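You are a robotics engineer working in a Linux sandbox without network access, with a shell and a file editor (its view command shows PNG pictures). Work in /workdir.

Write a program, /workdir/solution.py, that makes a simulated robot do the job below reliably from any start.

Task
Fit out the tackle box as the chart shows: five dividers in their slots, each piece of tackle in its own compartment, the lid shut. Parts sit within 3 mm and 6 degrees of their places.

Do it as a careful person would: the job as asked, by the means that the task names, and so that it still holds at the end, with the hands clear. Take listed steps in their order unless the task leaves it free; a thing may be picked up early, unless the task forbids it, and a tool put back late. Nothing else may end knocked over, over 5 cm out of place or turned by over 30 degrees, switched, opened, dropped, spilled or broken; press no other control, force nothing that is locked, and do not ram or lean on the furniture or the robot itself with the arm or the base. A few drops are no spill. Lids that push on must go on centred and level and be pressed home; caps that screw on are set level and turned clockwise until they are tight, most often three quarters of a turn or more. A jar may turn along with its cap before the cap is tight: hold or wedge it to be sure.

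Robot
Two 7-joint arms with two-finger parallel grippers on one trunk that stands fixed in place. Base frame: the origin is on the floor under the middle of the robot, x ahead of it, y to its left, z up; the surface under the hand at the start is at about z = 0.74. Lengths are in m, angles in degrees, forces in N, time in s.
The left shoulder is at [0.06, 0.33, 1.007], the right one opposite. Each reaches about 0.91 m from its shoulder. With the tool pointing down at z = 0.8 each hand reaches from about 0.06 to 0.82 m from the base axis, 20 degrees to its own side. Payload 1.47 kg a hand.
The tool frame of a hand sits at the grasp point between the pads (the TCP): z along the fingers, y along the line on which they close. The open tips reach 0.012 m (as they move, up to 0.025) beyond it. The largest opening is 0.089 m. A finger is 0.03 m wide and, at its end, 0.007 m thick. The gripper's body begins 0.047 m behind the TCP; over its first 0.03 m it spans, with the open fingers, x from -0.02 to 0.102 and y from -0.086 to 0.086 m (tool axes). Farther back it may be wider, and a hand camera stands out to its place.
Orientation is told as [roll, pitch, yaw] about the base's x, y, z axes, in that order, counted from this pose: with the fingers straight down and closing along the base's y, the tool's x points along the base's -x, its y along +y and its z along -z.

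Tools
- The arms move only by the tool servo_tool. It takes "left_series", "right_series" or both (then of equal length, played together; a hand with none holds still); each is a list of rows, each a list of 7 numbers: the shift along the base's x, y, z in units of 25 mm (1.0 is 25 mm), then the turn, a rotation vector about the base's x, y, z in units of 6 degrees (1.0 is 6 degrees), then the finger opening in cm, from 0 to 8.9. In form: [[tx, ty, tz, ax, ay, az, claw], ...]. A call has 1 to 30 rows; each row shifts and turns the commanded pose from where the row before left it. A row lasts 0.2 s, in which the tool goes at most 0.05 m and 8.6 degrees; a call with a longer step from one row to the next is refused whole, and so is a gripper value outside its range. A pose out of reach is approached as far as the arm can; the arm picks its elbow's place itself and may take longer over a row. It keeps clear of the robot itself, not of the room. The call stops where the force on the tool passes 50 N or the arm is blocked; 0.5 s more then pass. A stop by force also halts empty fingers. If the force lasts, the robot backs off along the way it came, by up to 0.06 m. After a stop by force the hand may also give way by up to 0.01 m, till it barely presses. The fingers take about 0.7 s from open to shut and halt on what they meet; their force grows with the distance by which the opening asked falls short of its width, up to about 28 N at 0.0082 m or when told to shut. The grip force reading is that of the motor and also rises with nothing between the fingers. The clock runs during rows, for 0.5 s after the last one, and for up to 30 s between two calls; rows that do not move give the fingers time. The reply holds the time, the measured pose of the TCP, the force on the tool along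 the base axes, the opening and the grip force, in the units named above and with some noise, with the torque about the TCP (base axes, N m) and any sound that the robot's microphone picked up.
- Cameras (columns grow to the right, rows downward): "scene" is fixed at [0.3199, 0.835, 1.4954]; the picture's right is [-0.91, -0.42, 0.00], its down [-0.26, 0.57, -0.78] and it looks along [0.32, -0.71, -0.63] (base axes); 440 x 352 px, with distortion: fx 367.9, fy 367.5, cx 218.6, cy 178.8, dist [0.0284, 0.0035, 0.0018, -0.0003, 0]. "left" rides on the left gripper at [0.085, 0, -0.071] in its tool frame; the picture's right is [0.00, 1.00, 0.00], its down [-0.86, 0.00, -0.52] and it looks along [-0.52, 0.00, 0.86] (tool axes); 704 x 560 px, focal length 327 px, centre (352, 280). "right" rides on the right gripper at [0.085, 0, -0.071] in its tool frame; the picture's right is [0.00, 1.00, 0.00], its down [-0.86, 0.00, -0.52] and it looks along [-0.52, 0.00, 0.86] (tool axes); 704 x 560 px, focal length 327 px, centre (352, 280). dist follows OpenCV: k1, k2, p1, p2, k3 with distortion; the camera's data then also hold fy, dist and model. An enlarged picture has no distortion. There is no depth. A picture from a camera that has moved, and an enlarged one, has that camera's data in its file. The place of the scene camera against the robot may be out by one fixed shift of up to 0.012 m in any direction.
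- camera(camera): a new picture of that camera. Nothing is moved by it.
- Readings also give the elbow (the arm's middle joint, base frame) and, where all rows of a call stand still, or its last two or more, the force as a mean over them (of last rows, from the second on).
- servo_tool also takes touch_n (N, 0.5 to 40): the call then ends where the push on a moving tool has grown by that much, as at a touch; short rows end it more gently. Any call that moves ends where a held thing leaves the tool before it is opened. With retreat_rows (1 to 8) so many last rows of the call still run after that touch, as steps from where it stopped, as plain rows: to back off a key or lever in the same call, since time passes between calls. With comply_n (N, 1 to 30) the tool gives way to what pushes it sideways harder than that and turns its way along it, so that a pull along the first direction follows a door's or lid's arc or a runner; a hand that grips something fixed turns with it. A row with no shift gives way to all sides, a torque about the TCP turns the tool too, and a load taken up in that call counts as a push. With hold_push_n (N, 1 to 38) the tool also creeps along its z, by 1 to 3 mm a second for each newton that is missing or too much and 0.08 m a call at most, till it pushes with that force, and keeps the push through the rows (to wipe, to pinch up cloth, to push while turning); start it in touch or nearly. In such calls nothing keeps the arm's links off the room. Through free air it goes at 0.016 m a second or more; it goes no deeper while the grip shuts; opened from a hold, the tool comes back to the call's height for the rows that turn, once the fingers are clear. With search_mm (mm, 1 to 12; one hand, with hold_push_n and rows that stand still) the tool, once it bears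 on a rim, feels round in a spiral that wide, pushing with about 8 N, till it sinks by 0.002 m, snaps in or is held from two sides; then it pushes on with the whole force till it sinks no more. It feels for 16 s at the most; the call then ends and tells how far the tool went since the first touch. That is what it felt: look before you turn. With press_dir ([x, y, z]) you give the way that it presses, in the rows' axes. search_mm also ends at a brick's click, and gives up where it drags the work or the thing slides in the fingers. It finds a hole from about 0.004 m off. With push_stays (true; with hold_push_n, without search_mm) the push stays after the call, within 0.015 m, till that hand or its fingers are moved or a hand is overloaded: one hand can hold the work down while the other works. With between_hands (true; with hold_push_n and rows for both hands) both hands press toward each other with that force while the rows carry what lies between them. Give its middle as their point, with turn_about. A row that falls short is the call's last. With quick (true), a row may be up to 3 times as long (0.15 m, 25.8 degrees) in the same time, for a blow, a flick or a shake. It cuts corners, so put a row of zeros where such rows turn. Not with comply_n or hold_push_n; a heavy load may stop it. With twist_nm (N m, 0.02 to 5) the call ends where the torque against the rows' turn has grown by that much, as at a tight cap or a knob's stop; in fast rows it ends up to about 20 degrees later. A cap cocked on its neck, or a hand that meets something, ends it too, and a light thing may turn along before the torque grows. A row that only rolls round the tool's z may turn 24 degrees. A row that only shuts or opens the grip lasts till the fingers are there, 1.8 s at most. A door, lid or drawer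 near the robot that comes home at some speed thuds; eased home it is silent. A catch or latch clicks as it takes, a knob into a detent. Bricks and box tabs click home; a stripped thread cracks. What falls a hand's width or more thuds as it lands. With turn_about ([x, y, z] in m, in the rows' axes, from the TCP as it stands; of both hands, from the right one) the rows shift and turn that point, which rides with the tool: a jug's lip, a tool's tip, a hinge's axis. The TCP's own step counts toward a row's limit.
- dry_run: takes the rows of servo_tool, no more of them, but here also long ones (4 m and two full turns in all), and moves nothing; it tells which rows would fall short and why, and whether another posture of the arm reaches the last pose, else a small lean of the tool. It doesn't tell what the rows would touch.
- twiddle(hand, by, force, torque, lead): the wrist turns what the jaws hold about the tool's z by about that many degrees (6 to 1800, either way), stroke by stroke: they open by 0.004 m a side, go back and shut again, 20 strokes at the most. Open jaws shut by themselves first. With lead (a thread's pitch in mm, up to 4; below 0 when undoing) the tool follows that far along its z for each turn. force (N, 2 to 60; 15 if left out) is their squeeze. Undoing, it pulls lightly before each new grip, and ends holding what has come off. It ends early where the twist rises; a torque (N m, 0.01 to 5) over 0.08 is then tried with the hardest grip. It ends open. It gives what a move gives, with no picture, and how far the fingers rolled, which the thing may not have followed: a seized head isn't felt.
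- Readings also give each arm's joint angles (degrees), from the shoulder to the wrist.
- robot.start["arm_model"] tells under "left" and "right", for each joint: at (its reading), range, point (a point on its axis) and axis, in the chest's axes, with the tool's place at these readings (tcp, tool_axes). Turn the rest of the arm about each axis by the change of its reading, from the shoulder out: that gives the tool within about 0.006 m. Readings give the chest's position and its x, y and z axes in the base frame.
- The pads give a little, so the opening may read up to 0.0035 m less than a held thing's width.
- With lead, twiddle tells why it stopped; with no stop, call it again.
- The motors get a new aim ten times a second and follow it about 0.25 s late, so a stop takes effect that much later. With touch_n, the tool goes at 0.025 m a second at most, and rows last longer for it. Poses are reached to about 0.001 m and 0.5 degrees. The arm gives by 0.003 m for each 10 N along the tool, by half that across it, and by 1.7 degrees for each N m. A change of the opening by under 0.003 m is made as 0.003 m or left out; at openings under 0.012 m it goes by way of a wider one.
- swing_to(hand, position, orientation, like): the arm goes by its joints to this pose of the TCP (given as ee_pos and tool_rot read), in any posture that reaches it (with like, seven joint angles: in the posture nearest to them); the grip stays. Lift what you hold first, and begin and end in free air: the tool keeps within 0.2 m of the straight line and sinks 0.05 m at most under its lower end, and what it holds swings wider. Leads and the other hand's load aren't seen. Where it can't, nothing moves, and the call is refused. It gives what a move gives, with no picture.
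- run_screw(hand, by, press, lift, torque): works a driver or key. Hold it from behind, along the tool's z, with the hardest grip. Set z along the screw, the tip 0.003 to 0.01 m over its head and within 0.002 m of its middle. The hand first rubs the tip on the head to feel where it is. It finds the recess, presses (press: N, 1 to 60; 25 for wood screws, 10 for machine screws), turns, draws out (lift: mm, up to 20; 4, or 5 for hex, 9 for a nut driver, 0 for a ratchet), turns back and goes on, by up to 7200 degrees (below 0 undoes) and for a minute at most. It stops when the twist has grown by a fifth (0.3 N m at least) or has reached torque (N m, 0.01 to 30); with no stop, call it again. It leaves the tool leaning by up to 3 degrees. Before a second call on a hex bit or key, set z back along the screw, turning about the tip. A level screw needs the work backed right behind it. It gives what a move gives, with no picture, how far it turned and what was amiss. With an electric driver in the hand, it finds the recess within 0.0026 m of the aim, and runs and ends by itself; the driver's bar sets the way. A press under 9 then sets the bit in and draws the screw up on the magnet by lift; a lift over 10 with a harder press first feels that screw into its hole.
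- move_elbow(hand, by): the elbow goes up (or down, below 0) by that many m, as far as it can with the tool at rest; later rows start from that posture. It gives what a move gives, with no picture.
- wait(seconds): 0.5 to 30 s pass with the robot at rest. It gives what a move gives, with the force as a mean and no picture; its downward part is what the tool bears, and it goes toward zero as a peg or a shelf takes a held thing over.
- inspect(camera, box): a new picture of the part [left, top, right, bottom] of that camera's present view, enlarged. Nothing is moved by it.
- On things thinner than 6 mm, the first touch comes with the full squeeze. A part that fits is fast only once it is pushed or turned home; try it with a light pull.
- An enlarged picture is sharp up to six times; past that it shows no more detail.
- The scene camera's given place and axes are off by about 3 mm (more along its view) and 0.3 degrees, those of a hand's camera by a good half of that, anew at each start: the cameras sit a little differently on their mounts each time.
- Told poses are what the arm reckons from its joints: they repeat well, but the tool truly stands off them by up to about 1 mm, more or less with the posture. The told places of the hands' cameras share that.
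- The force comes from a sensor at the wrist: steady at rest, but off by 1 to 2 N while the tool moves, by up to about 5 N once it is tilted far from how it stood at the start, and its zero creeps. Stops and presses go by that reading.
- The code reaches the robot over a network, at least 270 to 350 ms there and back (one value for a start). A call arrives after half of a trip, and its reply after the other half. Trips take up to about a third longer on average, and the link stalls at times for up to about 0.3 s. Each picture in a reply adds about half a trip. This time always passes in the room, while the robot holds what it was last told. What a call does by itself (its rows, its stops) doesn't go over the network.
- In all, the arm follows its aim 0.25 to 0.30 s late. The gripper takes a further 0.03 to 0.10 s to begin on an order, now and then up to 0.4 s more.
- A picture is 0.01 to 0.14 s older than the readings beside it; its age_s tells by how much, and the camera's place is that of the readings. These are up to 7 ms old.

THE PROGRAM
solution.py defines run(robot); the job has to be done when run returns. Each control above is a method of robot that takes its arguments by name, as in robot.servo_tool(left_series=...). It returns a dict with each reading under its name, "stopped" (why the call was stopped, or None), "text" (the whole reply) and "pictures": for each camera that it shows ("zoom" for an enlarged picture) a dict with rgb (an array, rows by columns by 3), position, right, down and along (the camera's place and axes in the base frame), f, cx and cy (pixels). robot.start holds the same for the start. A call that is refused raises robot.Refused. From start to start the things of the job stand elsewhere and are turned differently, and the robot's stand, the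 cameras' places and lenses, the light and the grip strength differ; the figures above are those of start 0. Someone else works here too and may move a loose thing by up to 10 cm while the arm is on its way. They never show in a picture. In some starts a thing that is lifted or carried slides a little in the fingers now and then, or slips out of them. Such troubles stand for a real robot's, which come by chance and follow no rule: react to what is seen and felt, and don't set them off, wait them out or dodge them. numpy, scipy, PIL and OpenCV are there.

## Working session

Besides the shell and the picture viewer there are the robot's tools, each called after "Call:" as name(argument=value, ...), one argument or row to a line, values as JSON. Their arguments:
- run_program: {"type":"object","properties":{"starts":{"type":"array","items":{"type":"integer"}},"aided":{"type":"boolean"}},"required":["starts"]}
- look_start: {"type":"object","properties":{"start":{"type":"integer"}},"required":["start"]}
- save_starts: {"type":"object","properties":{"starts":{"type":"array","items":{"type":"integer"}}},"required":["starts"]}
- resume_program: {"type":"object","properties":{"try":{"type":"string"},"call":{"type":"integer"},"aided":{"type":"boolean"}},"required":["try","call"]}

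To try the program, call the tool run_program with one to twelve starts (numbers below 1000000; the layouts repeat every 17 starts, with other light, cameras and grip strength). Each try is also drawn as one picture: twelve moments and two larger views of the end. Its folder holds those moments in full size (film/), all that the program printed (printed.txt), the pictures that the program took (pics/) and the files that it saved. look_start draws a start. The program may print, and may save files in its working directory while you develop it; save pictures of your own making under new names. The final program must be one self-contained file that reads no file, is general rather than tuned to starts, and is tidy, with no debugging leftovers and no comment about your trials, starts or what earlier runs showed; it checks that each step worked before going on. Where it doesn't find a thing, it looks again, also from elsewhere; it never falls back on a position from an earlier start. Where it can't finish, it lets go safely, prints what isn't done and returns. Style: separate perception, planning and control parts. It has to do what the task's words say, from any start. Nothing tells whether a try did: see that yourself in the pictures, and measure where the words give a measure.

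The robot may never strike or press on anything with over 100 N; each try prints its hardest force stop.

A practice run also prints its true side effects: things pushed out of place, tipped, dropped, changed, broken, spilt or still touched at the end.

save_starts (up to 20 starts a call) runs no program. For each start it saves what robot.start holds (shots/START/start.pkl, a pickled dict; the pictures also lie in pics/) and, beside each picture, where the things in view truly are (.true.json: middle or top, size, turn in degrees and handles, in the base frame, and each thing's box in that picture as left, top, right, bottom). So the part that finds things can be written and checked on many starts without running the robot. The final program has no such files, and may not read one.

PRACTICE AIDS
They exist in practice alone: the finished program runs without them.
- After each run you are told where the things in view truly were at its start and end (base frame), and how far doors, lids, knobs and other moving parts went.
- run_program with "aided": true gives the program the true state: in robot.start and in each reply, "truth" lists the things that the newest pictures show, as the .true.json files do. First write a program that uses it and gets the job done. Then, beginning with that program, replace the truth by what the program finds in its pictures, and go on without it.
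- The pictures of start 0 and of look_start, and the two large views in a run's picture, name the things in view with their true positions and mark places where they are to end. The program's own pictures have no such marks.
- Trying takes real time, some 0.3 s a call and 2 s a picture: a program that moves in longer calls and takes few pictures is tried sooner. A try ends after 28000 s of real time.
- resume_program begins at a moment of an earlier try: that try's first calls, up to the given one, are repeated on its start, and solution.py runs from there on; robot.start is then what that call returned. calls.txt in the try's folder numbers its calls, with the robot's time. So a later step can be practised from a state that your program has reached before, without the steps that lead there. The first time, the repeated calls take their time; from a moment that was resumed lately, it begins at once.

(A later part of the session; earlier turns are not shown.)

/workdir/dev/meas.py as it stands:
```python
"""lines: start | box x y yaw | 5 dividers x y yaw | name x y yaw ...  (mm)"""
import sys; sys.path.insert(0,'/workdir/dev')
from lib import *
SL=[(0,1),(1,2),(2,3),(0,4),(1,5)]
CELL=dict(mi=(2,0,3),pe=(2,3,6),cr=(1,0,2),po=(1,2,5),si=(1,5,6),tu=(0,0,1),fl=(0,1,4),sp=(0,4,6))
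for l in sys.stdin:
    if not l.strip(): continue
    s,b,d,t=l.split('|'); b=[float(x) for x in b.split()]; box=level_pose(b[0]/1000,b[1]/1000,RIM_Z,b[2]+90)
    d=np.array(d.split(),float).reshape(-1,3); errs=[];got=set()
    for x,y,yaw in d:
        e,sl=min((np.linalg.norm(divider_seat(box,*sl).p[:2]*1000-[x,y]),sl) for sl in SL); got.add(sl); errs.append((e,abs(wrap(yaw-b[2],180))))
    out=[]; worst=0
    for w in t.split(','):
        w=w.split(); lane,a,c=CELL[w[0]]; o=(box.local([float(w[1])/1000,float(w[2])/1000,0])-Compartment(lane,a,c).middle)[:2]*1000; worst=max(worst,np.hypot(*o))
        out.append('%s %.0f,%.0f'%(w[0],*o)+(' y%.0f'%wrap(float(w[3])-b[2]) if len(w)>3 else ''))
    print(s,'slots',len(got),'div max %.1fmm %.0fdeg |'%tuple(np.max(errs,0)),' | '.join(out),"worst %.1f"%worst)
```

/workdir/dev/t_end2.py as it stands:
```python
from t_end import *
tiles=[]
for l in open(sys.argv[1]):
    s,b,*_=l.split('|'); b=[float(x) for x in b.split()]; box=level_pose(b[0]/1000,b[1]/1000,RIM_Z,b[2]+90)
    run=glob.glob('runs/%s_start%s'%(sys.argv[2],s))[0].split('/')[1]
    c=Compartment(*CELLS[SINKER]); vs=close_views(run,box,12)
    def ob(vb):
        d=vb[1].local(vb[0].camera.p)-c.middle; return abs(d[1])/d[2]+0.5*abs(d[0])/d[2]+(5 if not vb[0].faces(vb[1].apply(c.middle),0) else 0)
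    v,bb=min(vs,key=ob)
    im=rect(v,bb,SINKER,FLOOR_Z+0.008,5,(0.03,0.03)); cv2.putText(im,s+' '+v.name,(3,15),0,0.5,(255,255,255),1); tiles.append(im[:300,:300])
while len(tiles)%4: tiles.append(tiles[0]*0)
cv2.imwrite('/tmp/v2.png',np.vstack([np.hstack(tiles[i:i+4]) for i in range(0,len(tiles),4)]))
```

Call:
run_program(
  starts=[456,457,458,459,460,461,462,463,464,465],
)

```text
start 456: the program ran to its end; ended at 1037 s after 539 calls; force stops 0; side effects: none; picture: runs/059_start456/film.png
truly, at the start (base frame, m): tackle box middle [0.541, 0.023, 0.758], turned -83.0 degrees; yellow divider middle [0.538, 0.349, 0.767], turned -96.0 degrees; yellow divider middle [0.534, 0.309, 0.767], turned -96.0 degrees; yellow divider middle [0.53, 0.269, 0.767], turned -96.0 degrees; yellow divider middle [0.526, 0.229, 0.767], turned -96.0 degrees; yellow divider middle [0.522, 0.19, 0.767], turned -96.0 degrees; green minnow lure middle [0.621, -0.241, 0.76], turned 101.0 degrees; pink pencil lure middle [0.49, -0.235, 0.76], turned -90.0 degrees; orange crank lure middle [0.48, -0.354, 0.76], turned -90.0 degrees; red popper lure middle [0.372, -0.103, 0.748], turned 8.0 degrees; bell sinker middle [0.533, -0.355, 0.763], turned -90.0 degrees; purple bead tub middle [0.656, -0.33, 0.751], turned 122.0 degrees; white float middle [0.471, -0.47, 0.748], turned 83.0 degrees; blue leader spool middle [0.691, -0.153, 0.748], turned -3.0 degrees; tackle box lid middle [0.675, 0.038, 0.847], turned to 125.0 degrees (shut 0.0, open 125.0); divider board middle [0.53, 0.269, 0.75], turned -96.0 degrees
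truly, at the end (base frame, m): tackle box middle [0.536, 0.023, 0.758], turned -84.0 degrees; yellow divider middle [0.474, 0.092, 0.759], turned -84.0 degrees; yellow divider middle [0.532, 0.06, 0.759], turned -84.0 degrees; yellow divider middle [0.589, 0.029, 0.759], turned 97.0 degrees; yellow divider middle [0.486, -0.021, 0.759], turned -84.0 degrees; yellow divider middle [0.544, -0.052, 0.759], turned -84.0 degrees; green minnow lure middle [0.583, 0.087, 0.752], turned -84.0 degrees; pink pencil lure middle [0.597, -0.029, 0.752], turned -84.0 degrees; orange crank lure middle [0.527, 0.098, 0.752], turned -84.0 degrees; red popper lure middle [0.538, 0.006, 0.752], turned -85.0 degrees; bell sinker middle [0.546, -0.071, 0.755], turned 123.0 degrees; purple bead tub middle [0.471, 0.11, 0.755], turned 94.0 degrees; white float middle [0.48, 0.037, 0.752], turned -83.0 degrees; blue leader spool middle [0.49, -0.058, 0.752], turned -87.0 degrees; tackle board middle [0.515, -0.285, 0.75], turned -90.0 degrees; divider board middle [0.53, 0.274, 0.75], turned -97.0 degrees
truly, parts that move: tackle box lid turns from 0 (shut) to 125 (open) degrees: 125 at the start, -0 to 125 on the way, -0 at the end
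Setback: the divider slipped out.
Setback: the divider slipped out.
The tackle box is fitted out and shut.

start 457: the program ran to its end; ended at 1222 s after 652 calls; force stops 0; side effects: none; picture: runs/059_start457/film.png
truly, at the start (base frame, m): tackle box middle [0.631, -0.041, 0.758], turned -110.0 degrees; yellow divider middle [0.615, 0.3, 0.767], turned -90.0 degrees; yellow divider middle [0.615, 0.26, 0.767], turned -90.0 degrees; yellow divider middle [0.615, 0.22, 0.767], turned -90.0 degrees; yellow divider middle [0.615, 0.18, 0.767], turned -90.0 degrees; yellow divider middle [0.615, 0.14, 0.767], turned -90.0 degrees; green minnow lure middle [0.479, -0.428, 0.748], turned -90.0 degrees; pink pencil lure middle [0.59, -0.285, 0.76], turned -90.0 degrees; orange crank lure middle [0.58, -0.404, 0.76], turned -90.0 degrees; red popper lure middle [0.746, -0.366, 0.748], turned 95.0 degrees; bell sinker middle [0.633, -0.405, 0.763], turned -90.0 degrees; purple bead tub middle [0.464, -0.145, 0.751], turned -125.0 degrees; white float middle [0.776, -0.233, 0.748], turned -29.0 degrees; blue leader spool middle [0.53, -0.335, 0.76], turned -128.0 degrees; divider board middle [0.615, 0.22, 0.75], turned -90.0 degrees; tackle board middle [0.615, -0.335, 0.75], turned -90.0 degrees
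truly, at the end (base frame, m): tackle box middle [0.63, -0.042, 0.758], turned -110.0 degrees; yellow divider middle [0.605, 0.047, 0.759], turned -110.0 degrees; yellow divider middle [0.643, -0.007, 0.759], turned -110.0 degrees; yellow divider middle [0.68, -0.061, 0.759], turned 69.0 degrees; yellow divider middle [0.566, -0.059, 0.759], turned -110.0 degrees; yellow divider middle [0.603, -0.113, 0.759], turned -110.0 degrees; green minnow lure middle [0.699, -0.005, 0.752], turned -110.0 degrees; pink pencil lure middle [0.662, -0.114, 0.752], turned -111.0 degrees; orange crank lure middle [0.656, 0.031, 0.752], turned -111.0 degrees; red popper lure middle [0.623, -0.061, 0.752], turned -110.0 degrees; purple bead tub middle [0.611, 0.065, 0.755], turned 169.0 degrees; white float middle [0.586, -0.006, 0.752], turned -110.0 degrees; blue leader spool middle [0.552, -0.094, 0.752], turned 92.0 degrees; tackle board middle [0.615, -0.335, 0.75], turned -90.0 degrees; divider board middle [0.615, 0.213, 0.75], turned -91.0 degrees
truly, parts that move: tackle box lid turns from 0 (shut) to 125 (open) degrees: 125 at the start, -0 to 125 on the way, -0 at the end
Setback: the divider slipped out.
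Setback: the crank slipped out.
Setback: the popper has moved.
The tackle box is fitted out and shut.

start 458: the program ran to its end; ended at 1026 s after 533 calls; force stops 0; side effects: none; picture: runs/059_start458/film.png
truly, at the start (base frame, m): tackle box middle [0.593, -0.033, 0.758], turned -89.0 degrees; yellow divider middle [0.534, 0.339, 0.767], turned -80.0 degrees; yellow divider middle [0.54, 0.299, 0.767], turned -80.0 degrees; yellow divider middle [0.547, 0.26, 0.767], turned -80.0 degrees; yellow divider middle [0.554, 0.22, 0.767], turned -80.0 degrees; yellow divider middle [0.561, 0.181, 0.767], turned -80.0 degrees; green minnow lure middle [0.689, -0.442, 0.748], turned 4.0 degrees; pink pencil lure middle [0.54, -0.235, 0.76], turned -90.0 degrees; orange crank lure middle [0.53, -0.354, 0.76], turned -90.0 degrees; red popper lure middle [0.615, -0.212, 0.762], turned -117.0 degrees; bell sinker middle [0.583, -0.355, 0.763], turned -90.0 degrees; purple bead tub middle [0.459, -0.088, 0.751], turned 39.0 degrees; white float middle [0.749, -0.36, 0.748], turned 135.0 degrees; blue leader spool middle [0.459, -0.374, 0.76], turned -92.0 degrees; divider board middle [0.547, 0.26, 0.75], turned -80.0 degrees; tackle box lid middle [0.727, -0.03, 0.847], turned to 125.0 degrees (shut 0.0, open 125.0)
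truly, at the end (base frame, m): tackle box middle [0.589, -0.037, 0.758], turned -87.0 degrees; yellow divider middle [0.532, 0.036, 0.759], turned -87.0 degrees; yellow divider middle [0.588, 0.001, 0.759], turned -87.0 degrees; yellow divider middle [0.643, -0.035, 0.759], turned 93.0 degrees; yellow divider middle [0.537, -0.077, 0.759], turned -87.0 degrees; yellow divider middle [0.592, -0.112, 0.759], turned -87.0 degrees; green minnow lure middle [0.64, 0.022, 0.752], turned -87.0 degrees; pink pencil lure middle [0.645, -0.091, 0.752], turned -88.0 degrees; orange crank lure middle [0.585, 0.039, 0.752], turned -88.0 degrees; red popper lure middle [0.59, -0.055, 0.752], turned -87.0 degrees; bell sinker middle [0.593, -0.132, 0.755], turned -165.0 degrees; purple bead tub middle [0.531, 0.055, 0.755], turned -96.0 degrees; white float middle [0.534, -0.022, 0.752], turned -87.0 degrees; blue leader spool middle [0.539, -0.116, 0.752], turned 0.0 degrees; tackle board middle [0.565, -0.285, 0.75], turned -90.0 degrees; divider board middle [0.549, 0.251, 0.75], turned -78.0 degrees
truly, parts that move: tackle box lid turns from 0 (shut) to 125 (open) degrees: 125 at the start, -0 to 125 on the way, -0 at the end
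The tackle box is fitted out and shut.

start 459: the program ran to its end; ended at 892 s after 481 calls; force stops 0; side effects: none; picture: runs/059_start459/film.png
truly, at the start (base frame, m): tackle box middle [0.63, 0.005, 0.758], turned -94.0 degrees; yellow divider middle [0.643, 0.327, 0.767], turned -82.0 degrees; yellow divider middle [0.648, 0.287, 0.767], turned -82.0 degrees; yellow divider middle [0.654, 0.248, 0.767], turned -82.0 degrees; yellow divider middle [0.659, 0.208, 0.767], turned -82.0 degrees; yellow divider middle [0.665, 0.169, 0.767], turned -82.0 degrees; green minnow lure middle [0.466, -0.227, 0.749], turned -89.0 degrees; pink pencil lure middle [0.59, -0.235, 0.76], turned -90.0 degrees; orange crank lure middle [0.58, -0.354, 0.76], turned -90.0 degrees; red popper lure middle [0.588, -0.42, 0.748], turned -178.0 degrees; bell sinker middle [0.633, -0.355, 0.763], turned -90.0 degrees; purple bead tub middle [0.515, -0.374, 0.763], turned 89.0 degrees; white float middle [0.76, -0.193, 0.748], turned 115.0 degrees; blue leader spool middle [0.687, -0.174, 0.76], turned 151.0 degrees; tackle board middle [0.615, -0.285, 0.75], turned -90.0 degrees; divider board middle [0.654, 0.248, 0.75], turned -82.0 degrees
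truly, at the end (base frame, m): tackle box middle [0.625, 0.004, 0.758], turned -95.0 degrees; yellow divider middle [0.578, 0.084, 0.759], turned -95.0 degrees; yellow divider middle [0.629, 0.042, 0.759], turned -95.0 degrees; yellow divider middle [0.679, -0.001, 0.759], turned 85.0 degrees; yellow divider middle [0.569, -0.029, 0.759], turned -94.0 degrees; yellow divider middle [0.619, -0.071, 0.759], turned -95.0 degrees; green minnow lure middle [0.685, 0.056, 0.753], turned -93.0 degrees; pink pencil lure middle [0.675, -0.057, 0.752], turned -91.0 degrees; orange crank lure middle [0.632, 0.08, 0.752], turned -95.0 degrees; red popper lure middle [0.624, -0.014, 0.752], turned -95.0 degrees; bell sinker middle [0.617, -0.09, 0.755], turned -49.0 degrees; purple bead tub middle [0.577, 0.102, 0.755], turned 39.0 degrees; white float middle [0.571, 0.027, 0.752], turned -97.0 degrees; blue leader spool middle [0.565, -0.067, 0.752], turned 96.0 degrees; tackle board middle [0.615, -0.285, 0.75], turned -90.0 degrees; divider board middle [0.654, 0.245, 0.75], turned -82.0 degrees
truly, parts that move: tackle box lid turns from 0 (shut) to 125 (open) degrees: 125 at the start, -0 to 125 on the way, -0 at the end
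Setback: the divider slipped out.
Setback: the divider slipped out.
The tackle box is fitted out and shut.

start 460: the program ran to its end; ended at 1144 s after 589 calls; force stops 0; side effects: none; picture: runs/059_start460/film.png
truly, at the start (base frame, m): tackle box middle [0.592, -0.021, 0.758], turned -90.0 degrees; yellow divider middle [0.565, 0.3, 0.767], turned -90.0 degrees; yellow divider middle [0.565, 0.26, 0.767], turned -90.0 degrees; yellow divider middle [0.565, 0.22, 0.767], turned -90.0 degrees; yellow divider middle [0.565, 0.18, 0.767], turned -90.0 degrees; yellow divider middle [0.565, 0.14, 0.767], turned -90.0 degrees; green minnow lure middle [0.432, -0.373, 0.748], turned -76.0 degrees; pink pencil lure middle [0.54, -0.285, 0.76], turned -90.0 degrees; orange crank lure middle [0.53, -0.404, 0.76], turned -90.0 degrees; red popper lure middle [0.522, -0.494, 0.748], turned 38.0 degrees; bell sinker middle [0.583, -0.405, 0.763], turned -90.0 degrees; purple bead tub middle [0.405, -0.122, 0.751], turned -123.0 degrees; white float middle [0.703, -0.292, 0.749], turned -170.0 degrees; blue leader spool middle [0.68, -0.417, 0.758], turned 121.0 degrees; tackle board middle [0.565, -0.335, 0.75], turned -90.0 degrees; divider board middle [0.565, 0.22, 0.75], turned -90.0 degrees
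truly, at the end (base frame, m): tackle box middle [0.589, -0.02, 0.758], turned -91.0 degrees; yellow divider middle [0.536, 0.056, 0.759], turned -91.0 degrees; yellow divider middle [0.59, 0.018, 0.759], turned -91.0 degrees; yellow divider middle [0.643, -0.02, 0.759], turned 89.0 degrees; yellow divider middle [0.535, -0.057, 0.759], turned -91.0 degrees; yellow divider middle [0.588, -0.096, 0.759], turned -91.0 degrees; green minnow lure middle [0.644, 0.036, 0.752], turned -90.0 degrees; pink pencil lure middle [0.643, -0.077, 0.752], turned -90.0 degrees; orange crank lure middle [0.59, 0.056, 0.752], turned -91.0 degrees; red popper lure middle [0.59, -0.038, 0.752], turned -90.0 degrees; purple bead tub middle [0.535, 0.075, 0.755], turned 7.0 degrees; white float middle [0.535, 0.001, 0.752], turned -92.0 degrees; blue leader spool middle [0.535, -0.095, 0.752], turned 110.0 degrees; tackle board middle [0.565, -0.335, 0.75], turned -90.0 degrees; divider board middle [0.565, 0.22, 0.75], turned -90.0 degrees
truly, parts that move: tackle box lid turns from 0 (shut) to 125 (open) degrees: 125 at the start, -0 to 125 on the way, -0 at the end
Setback: the popper slipped out.
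Setback: the bead tub slipped out.
Setback: the fingers missed the minnow.
The tackle box is fitted out and shut.

start 461: the program ran to its end; ended at 925 s after 495 calls; force stops 0; side effects: none; picture: runs/059_start461/film.png
truly, at the start (base frame, m): tackle box middle [0.518, 0.013, 0.758], turned -85.0 degrees; yellow divider middle [0.523, 0.347, 0.767], turned -101.0 degrees; yellow divider middle [0.515, 0.308, 0.767], turned -101.0 degrees; yellow divider middle [0.508, 0.269, 0.767], turned -101.0 degrees; yellow divider middle [0.5, 0.23, 0.767], turned -101.0 degrees; yellow divider middle [0.492, 0.19, 0.767], turned -101.0 degrees; green minnow lure middle [0.434, -0.44, 0.748], turned 11.0 degrees; pink pencil lure middle [0.49, -0.235, 0.76], turned -90.0 degrees; orange crank lure middle [0.48, -0.354, 0.76], turned -90.0 degrees; red popper lure middle [0.379, -0.087, 0.748], turned -86.0 degrees; bell sinker middle [0.533, -0.355, 0.763], turned -90.0 degrees; purple bead tub middle [0.43, -0.183, 0.763], turned -149.0 degrees; white float middle [0.671, -0.182, 0.748], turned 26.0 degrees; blue leader spool middle [0.598, -0.442, 0.748], turned -54.0 degrees; tackle board middle [0.515, -0.285, 0.75], turned -90.0 degrees; tackle box lid middle [0.652, 0.025, 0.847], turned to 125.0 degrees (shut 0.0, open 125.0)
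truly, at the end (base frame, m): tackle box middle [0.511, 0.011, 0.758], turned -84.0 degrees; yellow divider middle [0.449, 0.08, 0.759], turned -83.0 degrees; yellow divider middle [0.507, 0.048, 0.759], turned -83.0 degrees; yellow divider middle [0.565, 0.017, 0.759], turned 96.0 degrees; yellow divider middle [0.461, -0.032, 0.759], turned -84.0 degrees; yellow divider middle [0.519, -0.064, 0.759], turned -84.0 degrees; green minnow lure middle [0.56, 0.074, 0.752], turned -83.0 degrees; pink pencil lure middle [0.573, -0.04, 0.752], turned -84.0 degrees; orange crank lure middle [0.502, 0.088, 0.752], turned -83.0 degrees; red popper lure middle [0.511, -0.007, 0.752], turned -84.0 degrees; bell sinker middle [0.521, -0.084, 0.755], turned -164.0 degrees; purple bead tub middle [0.447, 0.098, 0.755], turned -159.0 degrees; white float middle [0.456, 0.024, 0.752], turned -82.0 degrees; blue leader spool middle [0.464, -0.07, 0.752], turned 88.0 degrees; tackle board middle [0.515, -0.285, 0.75], turned -90.0 degrees; divider board middle [0.507, 0.261, 0.75], turned -101.0 degrees
truly, parts that move: tackle box lid turns from 0 (shut) to 125 (open) degrees: 125 at the start, -0 to 125 on the way, -0 at the end
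The tackle box is fitted out and shut.

start 462: the program ran to its end; ended at 2072 s after 1080 calls; force stops 0; side effects: kit crank on the floor; picture: runs/059_start462/film.png
truly, at the start (base frame, m): tackle box middle [0.54, 0.051, 0.758], turned -77.0 degrees; yellow divider middle [0.514, 0.399, 0.767], turned -85.0 degrees; yellow divider middle [0.518, 0.359, 0.767], turned -85.0 degrees; yellow divider middle [0.521, 0.319, 0.767], turned -85.0 degrees; yellow divider middle [0.524, 0.279, 0.767], turned -85.0 degrees; yellow divider middle [0.528, 0.239, 0.767], turned -85.0 degrees; green minnow lure middle [0.646, -0.149, 0.748], turned -78.0 degrees; pink pencil lure middle [0.49, -0.185, 0.76], turned -90.0 degrees; orange crank lure middle [0.48, -0.304, 0.76], turned -90.0 degrees; red popper lure middle [0.414, -0.217, 0.76], turned -168.0 degrees; bell sinker middle [0.533, -0.305, 0.763], turned -90.0 degrees; purple bead tub middle [0.655, -0.228, 0.751], turned 74.0 degrees; white float middle [0.372, -0.096, 0.748], turned 59.0 degrees; blue leader spool middle [0.633, -0.306, 0.757], turned 167.0 degrees; tackle box lid middle [0.671, 0.08, 0.847], turned to 125.0 degrees (shut 0.0, open 125.0); divider board middle [0.521, 0.319, 0.75], turned -85.0 degrees
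truly, at the end (base frame, m): tackle box middle [0.527, 0.063, 0.758], turned -61.0 degrees; yellow divider middle [0.509, 0.097, 0.759], turned -62.0 degrees; yellow divider middle [0.444, 0.104, 0.759], turned 119.0 degrees; yellow divider middle [0.575, 0.09, 0.759], turned 119.0 degrees; yellow divider middle [0.498, 0.004, 0.759], turned -61.0 degrees; yellow divider middle [0.564, -0.003, 0.759], turned -61.0 degrees; green minnow lure middle [0.546, 0.141, 0.752], turned -63.0 degrees; pink pencil lure middle [0.603, 0.039, 0.752], turned -61.0 degrees; red popper lure middle [0.535, 0.049, 0.752], turned -63.0 degrees; bell sinker middle [0.574, -0.021, 0.755], turned 57.0 degrees; purple bead tub middle [0.433, 0.12, 0.755], turned 18.0 degrees; white float middle [0.47, 0.054, 0.752], turned -61.0 degrees; blue leader spool middle [0.517, -0.029, 0.752], turned -162.0 degrees; divider board middle [0.519, 0.323, 0.75], turned -85.0 degrees; tackle board middle [0.515, -0.235, 0.75], turned -90.0 degrees
truly, parts that move: tackle box lid turns from 0 (shut) to 125 (open) degrees: 125 at the start, 125 to 125 on the way, 125 at the end
Setback: the divider slipped out.
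Setback: the divider slipped out.
Setback: the divider slipped out.
Setback: the divider has moved.
Setback: the divider slipped out.
Setback: the divider slipped out.
Setback: the divider slipped out.
Setback: the divider didn't go in.
Setback: the divider didn't go in.
Setback: the divider slipped out.
Setback: the divider didn't go in.
Setback: the divider didn't go in.
Setback: the crank slipped out.
Setback: the crank wasn't found.
Setback: the crank wasn't found.
Setback: the crank wasn't found.
Not done: the crank; the lid.

start 463: the program ran to its end; ended at 1134 s after 586 calls; force stops 0; side effects: none; picture: runs/059_start463/film.png
truly, at the start (base frame, m): tackle box middle [0.533, 0.057, 0.758], turned -84.0 degrees; yellow divider middle [0.515, 0.396, 0.767], turned -103.0 degrees; yellow divider middle [0.506, 0.357, 0.767], turned -103.0 degrees; yellow divider middle [0.497, 0.318, 0.767], turned -103.0 degrees; yellow divider middle [0.488, 0.279, 0.767], turned -103.0 degrees; yellow divider middle [0.479, 0.24, 0.767], turned -103.0 degrees; green minnow lure middle [0.459, -0.401, 0.748], turned 147.0 degrees; pink pencil lure middle [0.49, -0.185, 0.76], turned -90.0 degrees; orange crank lure middle [0.48, -0.304, 0.76], turned -90.0 degrees; red popper lure middle [0.381, -0.097, 0.748], turned -162.0 degrees; bell sinker middle [0.533, -0.305, 0.763], turned -90.0 degrees; purple bead tub middle [0.585, -0.088, 0.753], turned -180.0 degrees; white float middle [0.589, -0.193, 0.76], turned -65.0 degrees; blue leader spool middle [0.663, -0.143, 0.748], turned -11.0 degrees; tackle board middle [0.515, -0.235, 0.75], turned -90.0 degrees; tackle box lid middle [0.667, 0.071, 0.847], turned to 125.0 degrees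 (shut 0.0, open 125.0)
truly, at the end (base frame, m): tackle box middle [0.53, 0.06, 0.758], turned -86.0 degrees; yellow divider middle [0.47, 0.131, 0.759], turned -86.0 degrees; yellow divider middle [0.527, 0.097, 0.759], turned -86.0 degrees; yellow divider middle [0.584, 0.064, 0.759], turned 95.0 degrees; yellow divider middle [0.479, 0.018, 0.759], turned -86.0 degrees; yellow divider middle [0.535, -0.016, 0.759], turned -86.0 degrees; green minnow lure middle [0.579, 0.12, 0.752], turned -87.0 degrees; pink pencil lure middle [0.588, 0.008, 0.752], turned -85.0 degrees; orange crank lure middle [0.525, 0.137, 0.752], turned -86.0 degrees; red popper lure middle [0.532, 0.041, 0.752], turned -87.0 degrees; purple bead tub middle [0.468, 0.151, 0.755], turned -23.0 degrees; white float middle [0.475, 0.076, 0.752], turned -85.0 degrees; blue leader spool middle [0.481, -0.019, 0.752], turned -158.0 degrees; divider board middle [0.5, 0.326, 0.75], turned -103.0 degrees; tackle board middle [0.515, -0.235, 0.75], turned -90.0 degrees
truly, parts that move: tackle box lid turns from 0 (shut) to 125 (open) degrees: 125 at the start, -0 to 125 on the way, -0 at the end
Setback: the sinker has moved.
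The tackle box is fitted out and shut.

start 464: the program ran to its end; ended at 1063 s after 545 calls; force stops 0; side effects: none; picture: runs/059_start464/film.png
truly, at the start (base frame, m): tackle box middle [0.492, 0.032, 0.758], turned -88.0 degrees; yellow divider middle [0.441, 0.376, 0.767], turned -65.0 degrees; yellow divider middle [0.457, 0.339, 0.767], turned -65.0 degrees; yellow divider middle [0.474, 0.303, 0.767], turned -65.0 degrees; yellow divider middle [0.49, 0.267, 0.767], turned -65.0 degrees; yellow divider middle [0.507, 0.23, 0.767], turned -65.0 degrees; green minnow lure middle [0.367, -0.247, 0.76], turned 93.0 degrees; pink pencil lure middle [0.44, -0.185, 0.76], turned -90.0 degrees; orange crank lure middle [0.43, -0.304, 0.76], turned -90.0 degrees; red popper lure middle [0.345, -0.351, 0.758], turned -6.0 degrees; bell sinker middle [0.483, -0.305, 0.763], turned -90.0 degrees; purple bead tub middle [0.516, -0.396, 0.751], turned 0.0 degrees; white float middle [0.554, -0.316, 0.76], turned 60.0 degrees; blue leader spool middle [0.353, -0.074, 0.748], turned -169.0 degrees; tackle box lid middle [0.627, 0.037, 0.847], turned to 125.0 degrees (shut 0.0, open 125.0); divider board middle [0.474, 0.303, 0.75], turned -65.0 degrees
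truly, at the end (base frame, m): tackle box middle [0.488, 0.03, 0.758], turned -88.0 degrees; yellow divider middle [0.431, 0.103, 0.759], turned -88.0 degrees; yellow divider middle [0.487, 0.067, 0.759], turned -88.0 degrees; yellow divider middle [0.542, 0.032, 0.759], turned 92.0 degrees; yellow divider middle [0.435, -0.01, 0.759], turned -88.0 degrees; yellow divider middle [0.49, -0.046, 0.759], turned -88.0 degrees; green minnow lure middle [0.54, 0.089, 0.752], turned -88.0 degrees; pink pencil lure middle [0.545, -0.026, 0.752], turned -88.0 degrees; orange crank lure middle [0.487, 0.106, 0.752], turned -87.0 degrees; red popper lure middle [0.488, 0.011, 0.752], turned -88.0 degrees; bell sinker middle [0.491, -0.066, 0.755], turned -114.0 degrees; purple bead tub middle [0.431, 0.122, 0.755], turned -92.0 degrees; white float middle [0.431, 0.046, 0.752], turned -88.0 degrees; blue leader spool middle [0.436, -0.048, 0.752], turned -138.0 degrees; divider board middle [0.474, 0.303, 0.75], turned -65.0 degrees; tackle board middle [0.465, -0.235, 0.75], turned -90.0 degrees
truly, parts that move: tackle box lid turns from 0 (shut) to 125 (open) degrees: 125 at the start, -0 to 125 on the way, -0 at the end
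The tackle box is fitted out and shut.

start 465: the program ran to its end; ended at 1312 s after 647 calls; force stops 0; side effects: none; picture: runs/059_start465/film.png
truly, at the start (base frame, m): tackle box middle [0.619, -0.033, 0.758], turned -103.0 degrees; yellow divider middle [0.615, 0.3, 0.767], turned -90.0 degrees; yellow divider middle [0.615, 0.26, 0.767], turned -90.0 degrees; yellow divider middle [0.615, 0.22, 0.767], turned -90.0 degrees; yellow divider middle [0.615, 0.18, 0.767], turned -90.0 degrees; yellow divider middle [0.615, 0.14, 0.767], turned -90.0 degrees; green minnow lure middle [0.466, -0.295, 0.748], turned 48.0 degrees; pink pencil lure middle [0.59, -0.285, 0.76], turned -90.0 degrees; orange crank lure middle [0.58, -0.404, 0.76], turned -90.0 degrees; red popper lure middle [0.787, -0.246, 0.748], turned 145.0 degrees; bell sinker middle [0.633, -0.405, 0.763], turned -90.0 degrees; purple bead tub middle [0.524, -0.481, 0.753], turned 10.0 degrees; white float middle [0.72, -0.282, 0.76], turned 90.0 degrees; blue leader spool middle [0.58, -0.484, 0.748], turned -54.0 degrees; tackle board middle [0.615, -0.335, 0.75], turned -90.0 degrees; divider board middle [0.615, 0.22, 0.75], turned -90.0 degrees
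truly, at the end (base frame, m): tackle box middle [0.614, -0.035, 0.758], turned -103.0 degrees; yellow divider middle [0.579, 0.051, 0.759], turned -103.0 degrees; yellow divider middle [0.623, 0.002, 0.759], turned -103.0 degrees; yellow divider middle [0.667, -0.047, 0.759], turned 77.0 degrees; yellow divider middle [0.553, -0.059, 0.759], turned -103.0 degrees; yellow divider middle [0.597, -0.108, 0.759], turned -103.0 degrees; green minnow lure middle [0.681, 0.009, 0.752], turned -104.0 degrees; pink pencil lure middle [0.652, -0.103, 0.752], turned -103.0 degrees; orange crank lure middle [0.633, 0.04, 0.752], turned -104.0 degrees; red popper lure middle [0.61, -0.053, 0.752], turned -105.0 degrees; purple bead tub middle [0.583, 0.072, 0.755], turned 164.0 degrees; white float middle [0.566, -0.005, 0.752], turned -103.0 degrees; blue leader spool middle [0.544, -0.096, 0.752], turned -8.0 degrees; tackle board middle [0.615, -0.335, 0.75], turned -90.0 degrees; divider board middle [0.615, 0.22, 0.75], turned -90.0 degrees
truly, parts that move: tackle box lid turns from 0 (shut) to 125 (open) degrees: 125 at the start, -0 to 125 on the way, -0 at the end
Setback: the divider can't be put down as it sits in the fingers.
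Setback: the divider can't be put down as it sits in the fingers.
The tackle box is fitted out and shut.
```

```bash
cd /workdir; cat > dev/r059.txt <<'EOF'
456|536 23 -84|474 92 -84 532 60 -84 589 29 97 486 -21 -84 544 -52 -84|mi 583 87 -84,pe 597 -29 -84,cr 527 98 -84,po 538 6 -85,si 546 -71,tu 471 110,fl 480 37 -83,sp 490 -58
457|630 -42 -110|605 47 -110 643 -7 -110 680 -61 69 566 -59 -110 603 -113 -110|mi 699 -5 -110,pe 662 -114 -111,cr 656 31 -111,po 623 -61 -110,tu 611 65,fl 586 -6 -110,sp 552 -94
458|589 -37 -87|532 36 -87 588 1 -87 643 -35 93 537 -77 -87 592 -112 -87|mi 640 22 -87,pe 645 -91 -88,cr 585 39 -88,po 590 -55 -87,si 593 -132,tu 531 55,fl 534 -22 -87,sp 539 -116
459|625 4 -95|578 84 -95 629 42 -95 679 -1 85 569 -29 -94 619 -71 -95|mi 685 56 -93,pe 675 -57 -91,cr 632 80 -95,po 624 -14 -95,si 617 -90,tu 577 102,fl 571 27 -97,sp 565 -67
460|589 -20 -91|536 56 -91 590 18 -91 643 -20 89 535 -57 -91 588 -96 -91|mi 644 36 -90,pe 643 -77 -90,cr 590 56 -91,po 590 -38 -90,tu 535 75,fl 535 1 -92,sp 535 -95
461|511 11 -84|449 80 -83 507 48 -83 565 17 96 461 -32 -84 519 -64 -84|mi 560 74 -83,pe 573 -40 -84,cr 502 88 -83,po 511 -7 -84,si 521 -84,tu 447 98,fl 456 24 -82,sp 464 -70
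463|530 60 -86|470 131 -86 527 97 -86 584 64 95 479 18 -86 535 -16 -86|mi 579 120 -87,pe 588 8 -85,cr 525 137 -86,po 532 41 -87,tu 468 151,fl 475 76 -85,sp 481 -19
464|488 30 -88|431 103 -88 487 67 -88 542 32 92 435 -10 -88 490 -46 -88|mi 540 89 -88,pe 545 -26 -88,cr 487 106 -87,po 488 11 -88,si 491 -66,tu 431 122,fl 431 46 -88,sp 436 -48
465|614 -35 -103|579 51 -103 623 2 -103 667 -47 77 553 -59 -103 597 -108 -103|mi 681 9 -104,pe 652 -103 -103,cr 633 40 -104,po 610 -53 -105,tu 583 72,fl 566 -5 -103,sp 544 -96
EOF
python3 dev/meas2.py < dev/r059.txt; python3 dev/t_end2.py dev/r059.txt 059
```

```text
456 5 div 0.6 1| mi -0.2,1.4 y-0|pe 1.2,-0.9 y-0|cr -0.6,-0.4 y-0|po 0.3,1.9 y-1|si -0.0,0.5|tu -1.0,-1.3|fl 0.0,1.3 y1|sp -0.3,0.7 WORST 1.9
457 5 div 0.6 1| mi -1.9,1.7 y0|pe 1.2,1.1 y-1|cr -0.7,1.7 y-1|po 0.2,-1.1 y0|tu -0.7,-0.8|fl 0.5,0.0 y0|sp -0.9,0.6 WORST 2.5
458 5 div 0.6 0| mi -0.6,-0.6 y0|pe -0.5,0.8 y-1|cr -0.8,-0.0 y-1|po 0.1,0.8 y0|si -0.3,-0.2|tu -0.1,-0.5|fl -0.4,-1.5 y0|sp 0.5,-0.7 WORST 1.5
459 5 div 0.7 1| mi 0.9,-0.3 y2|pe 0.7,0.7 y4|cr 0.0,0.2 y-0|po 0.2,0.7 y-0|si -0.2,0.5|tu -2.7,-1.5|fl -2.2,-0.7 y-2|sp -0.0,0.1 WORST 3.1
460 5 div 0.7 0| mi 0.1,-0.6 y1|pe 0.6,0.9 y1|cr -0.1,-0.1 y-0|po 1.1,0.8 y1|tu -1.3,-0.7|fl -0.4,1.4 y-1|sp 0.8,0.4 WORST 1.5
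461 5 div 0.5 1| mi 1.5,0.2 y1|pe 2.3,-0.0 y-0|cr -0.7,1.5 y1|po -1.9,1.0 y-0|si -0.1,-0.6|tu -0.3,-1.6|fl 0.7,-0.0 y2|sp -1.3,0.6 WORST 2.3
463 5 div 0.7 1| mi -0.5,-0.8 y-1|pe 0.2,1.4 y1|cr 0.9,1.3 y-0|po 0.8,-0.0 y-1|tu -1.0,0.7|fl 0.5,1.4 y1|sp -0.5,1.2 WORST 1.6
464 5 div 0.6 0| mi 0.2,0.2 y0|pe 1.2,-0.4 y0|cr 1.8,0.2 y1|po -0.5,0.1 y0|si -0.2,-0.8|tu 0.4,-0.7|fl -2.3,-0.6 y0|sp -0.5,0.2 WORST 2.3
465 5 div 0.2 0| mi 1.0,0.6 y-1|pe -1.6,-0.5 y0|cr 1.2,1.0 y-1|po 0.1,0.1 y-2|tu -0.8,1.9|fl 0.3,-0.9 y0|sp -0.4,0.4 WORST 2.1
mi [0.1 0.2] [1.  0.8]
pe [0.6 0.3] [1.1 0.8]
cr [0.1 0.6] [0.9 0.7]
po [0.  0.5] [0.8 0.8]
si [-0.2 -0.1] [0.1 0.6]
tu [-0.8 -0.5] [0.8 1.1]
fl [-0.4  0.1] [1.1 1. ]
sp [-0.3  0.4] [0.6 0.5]
```

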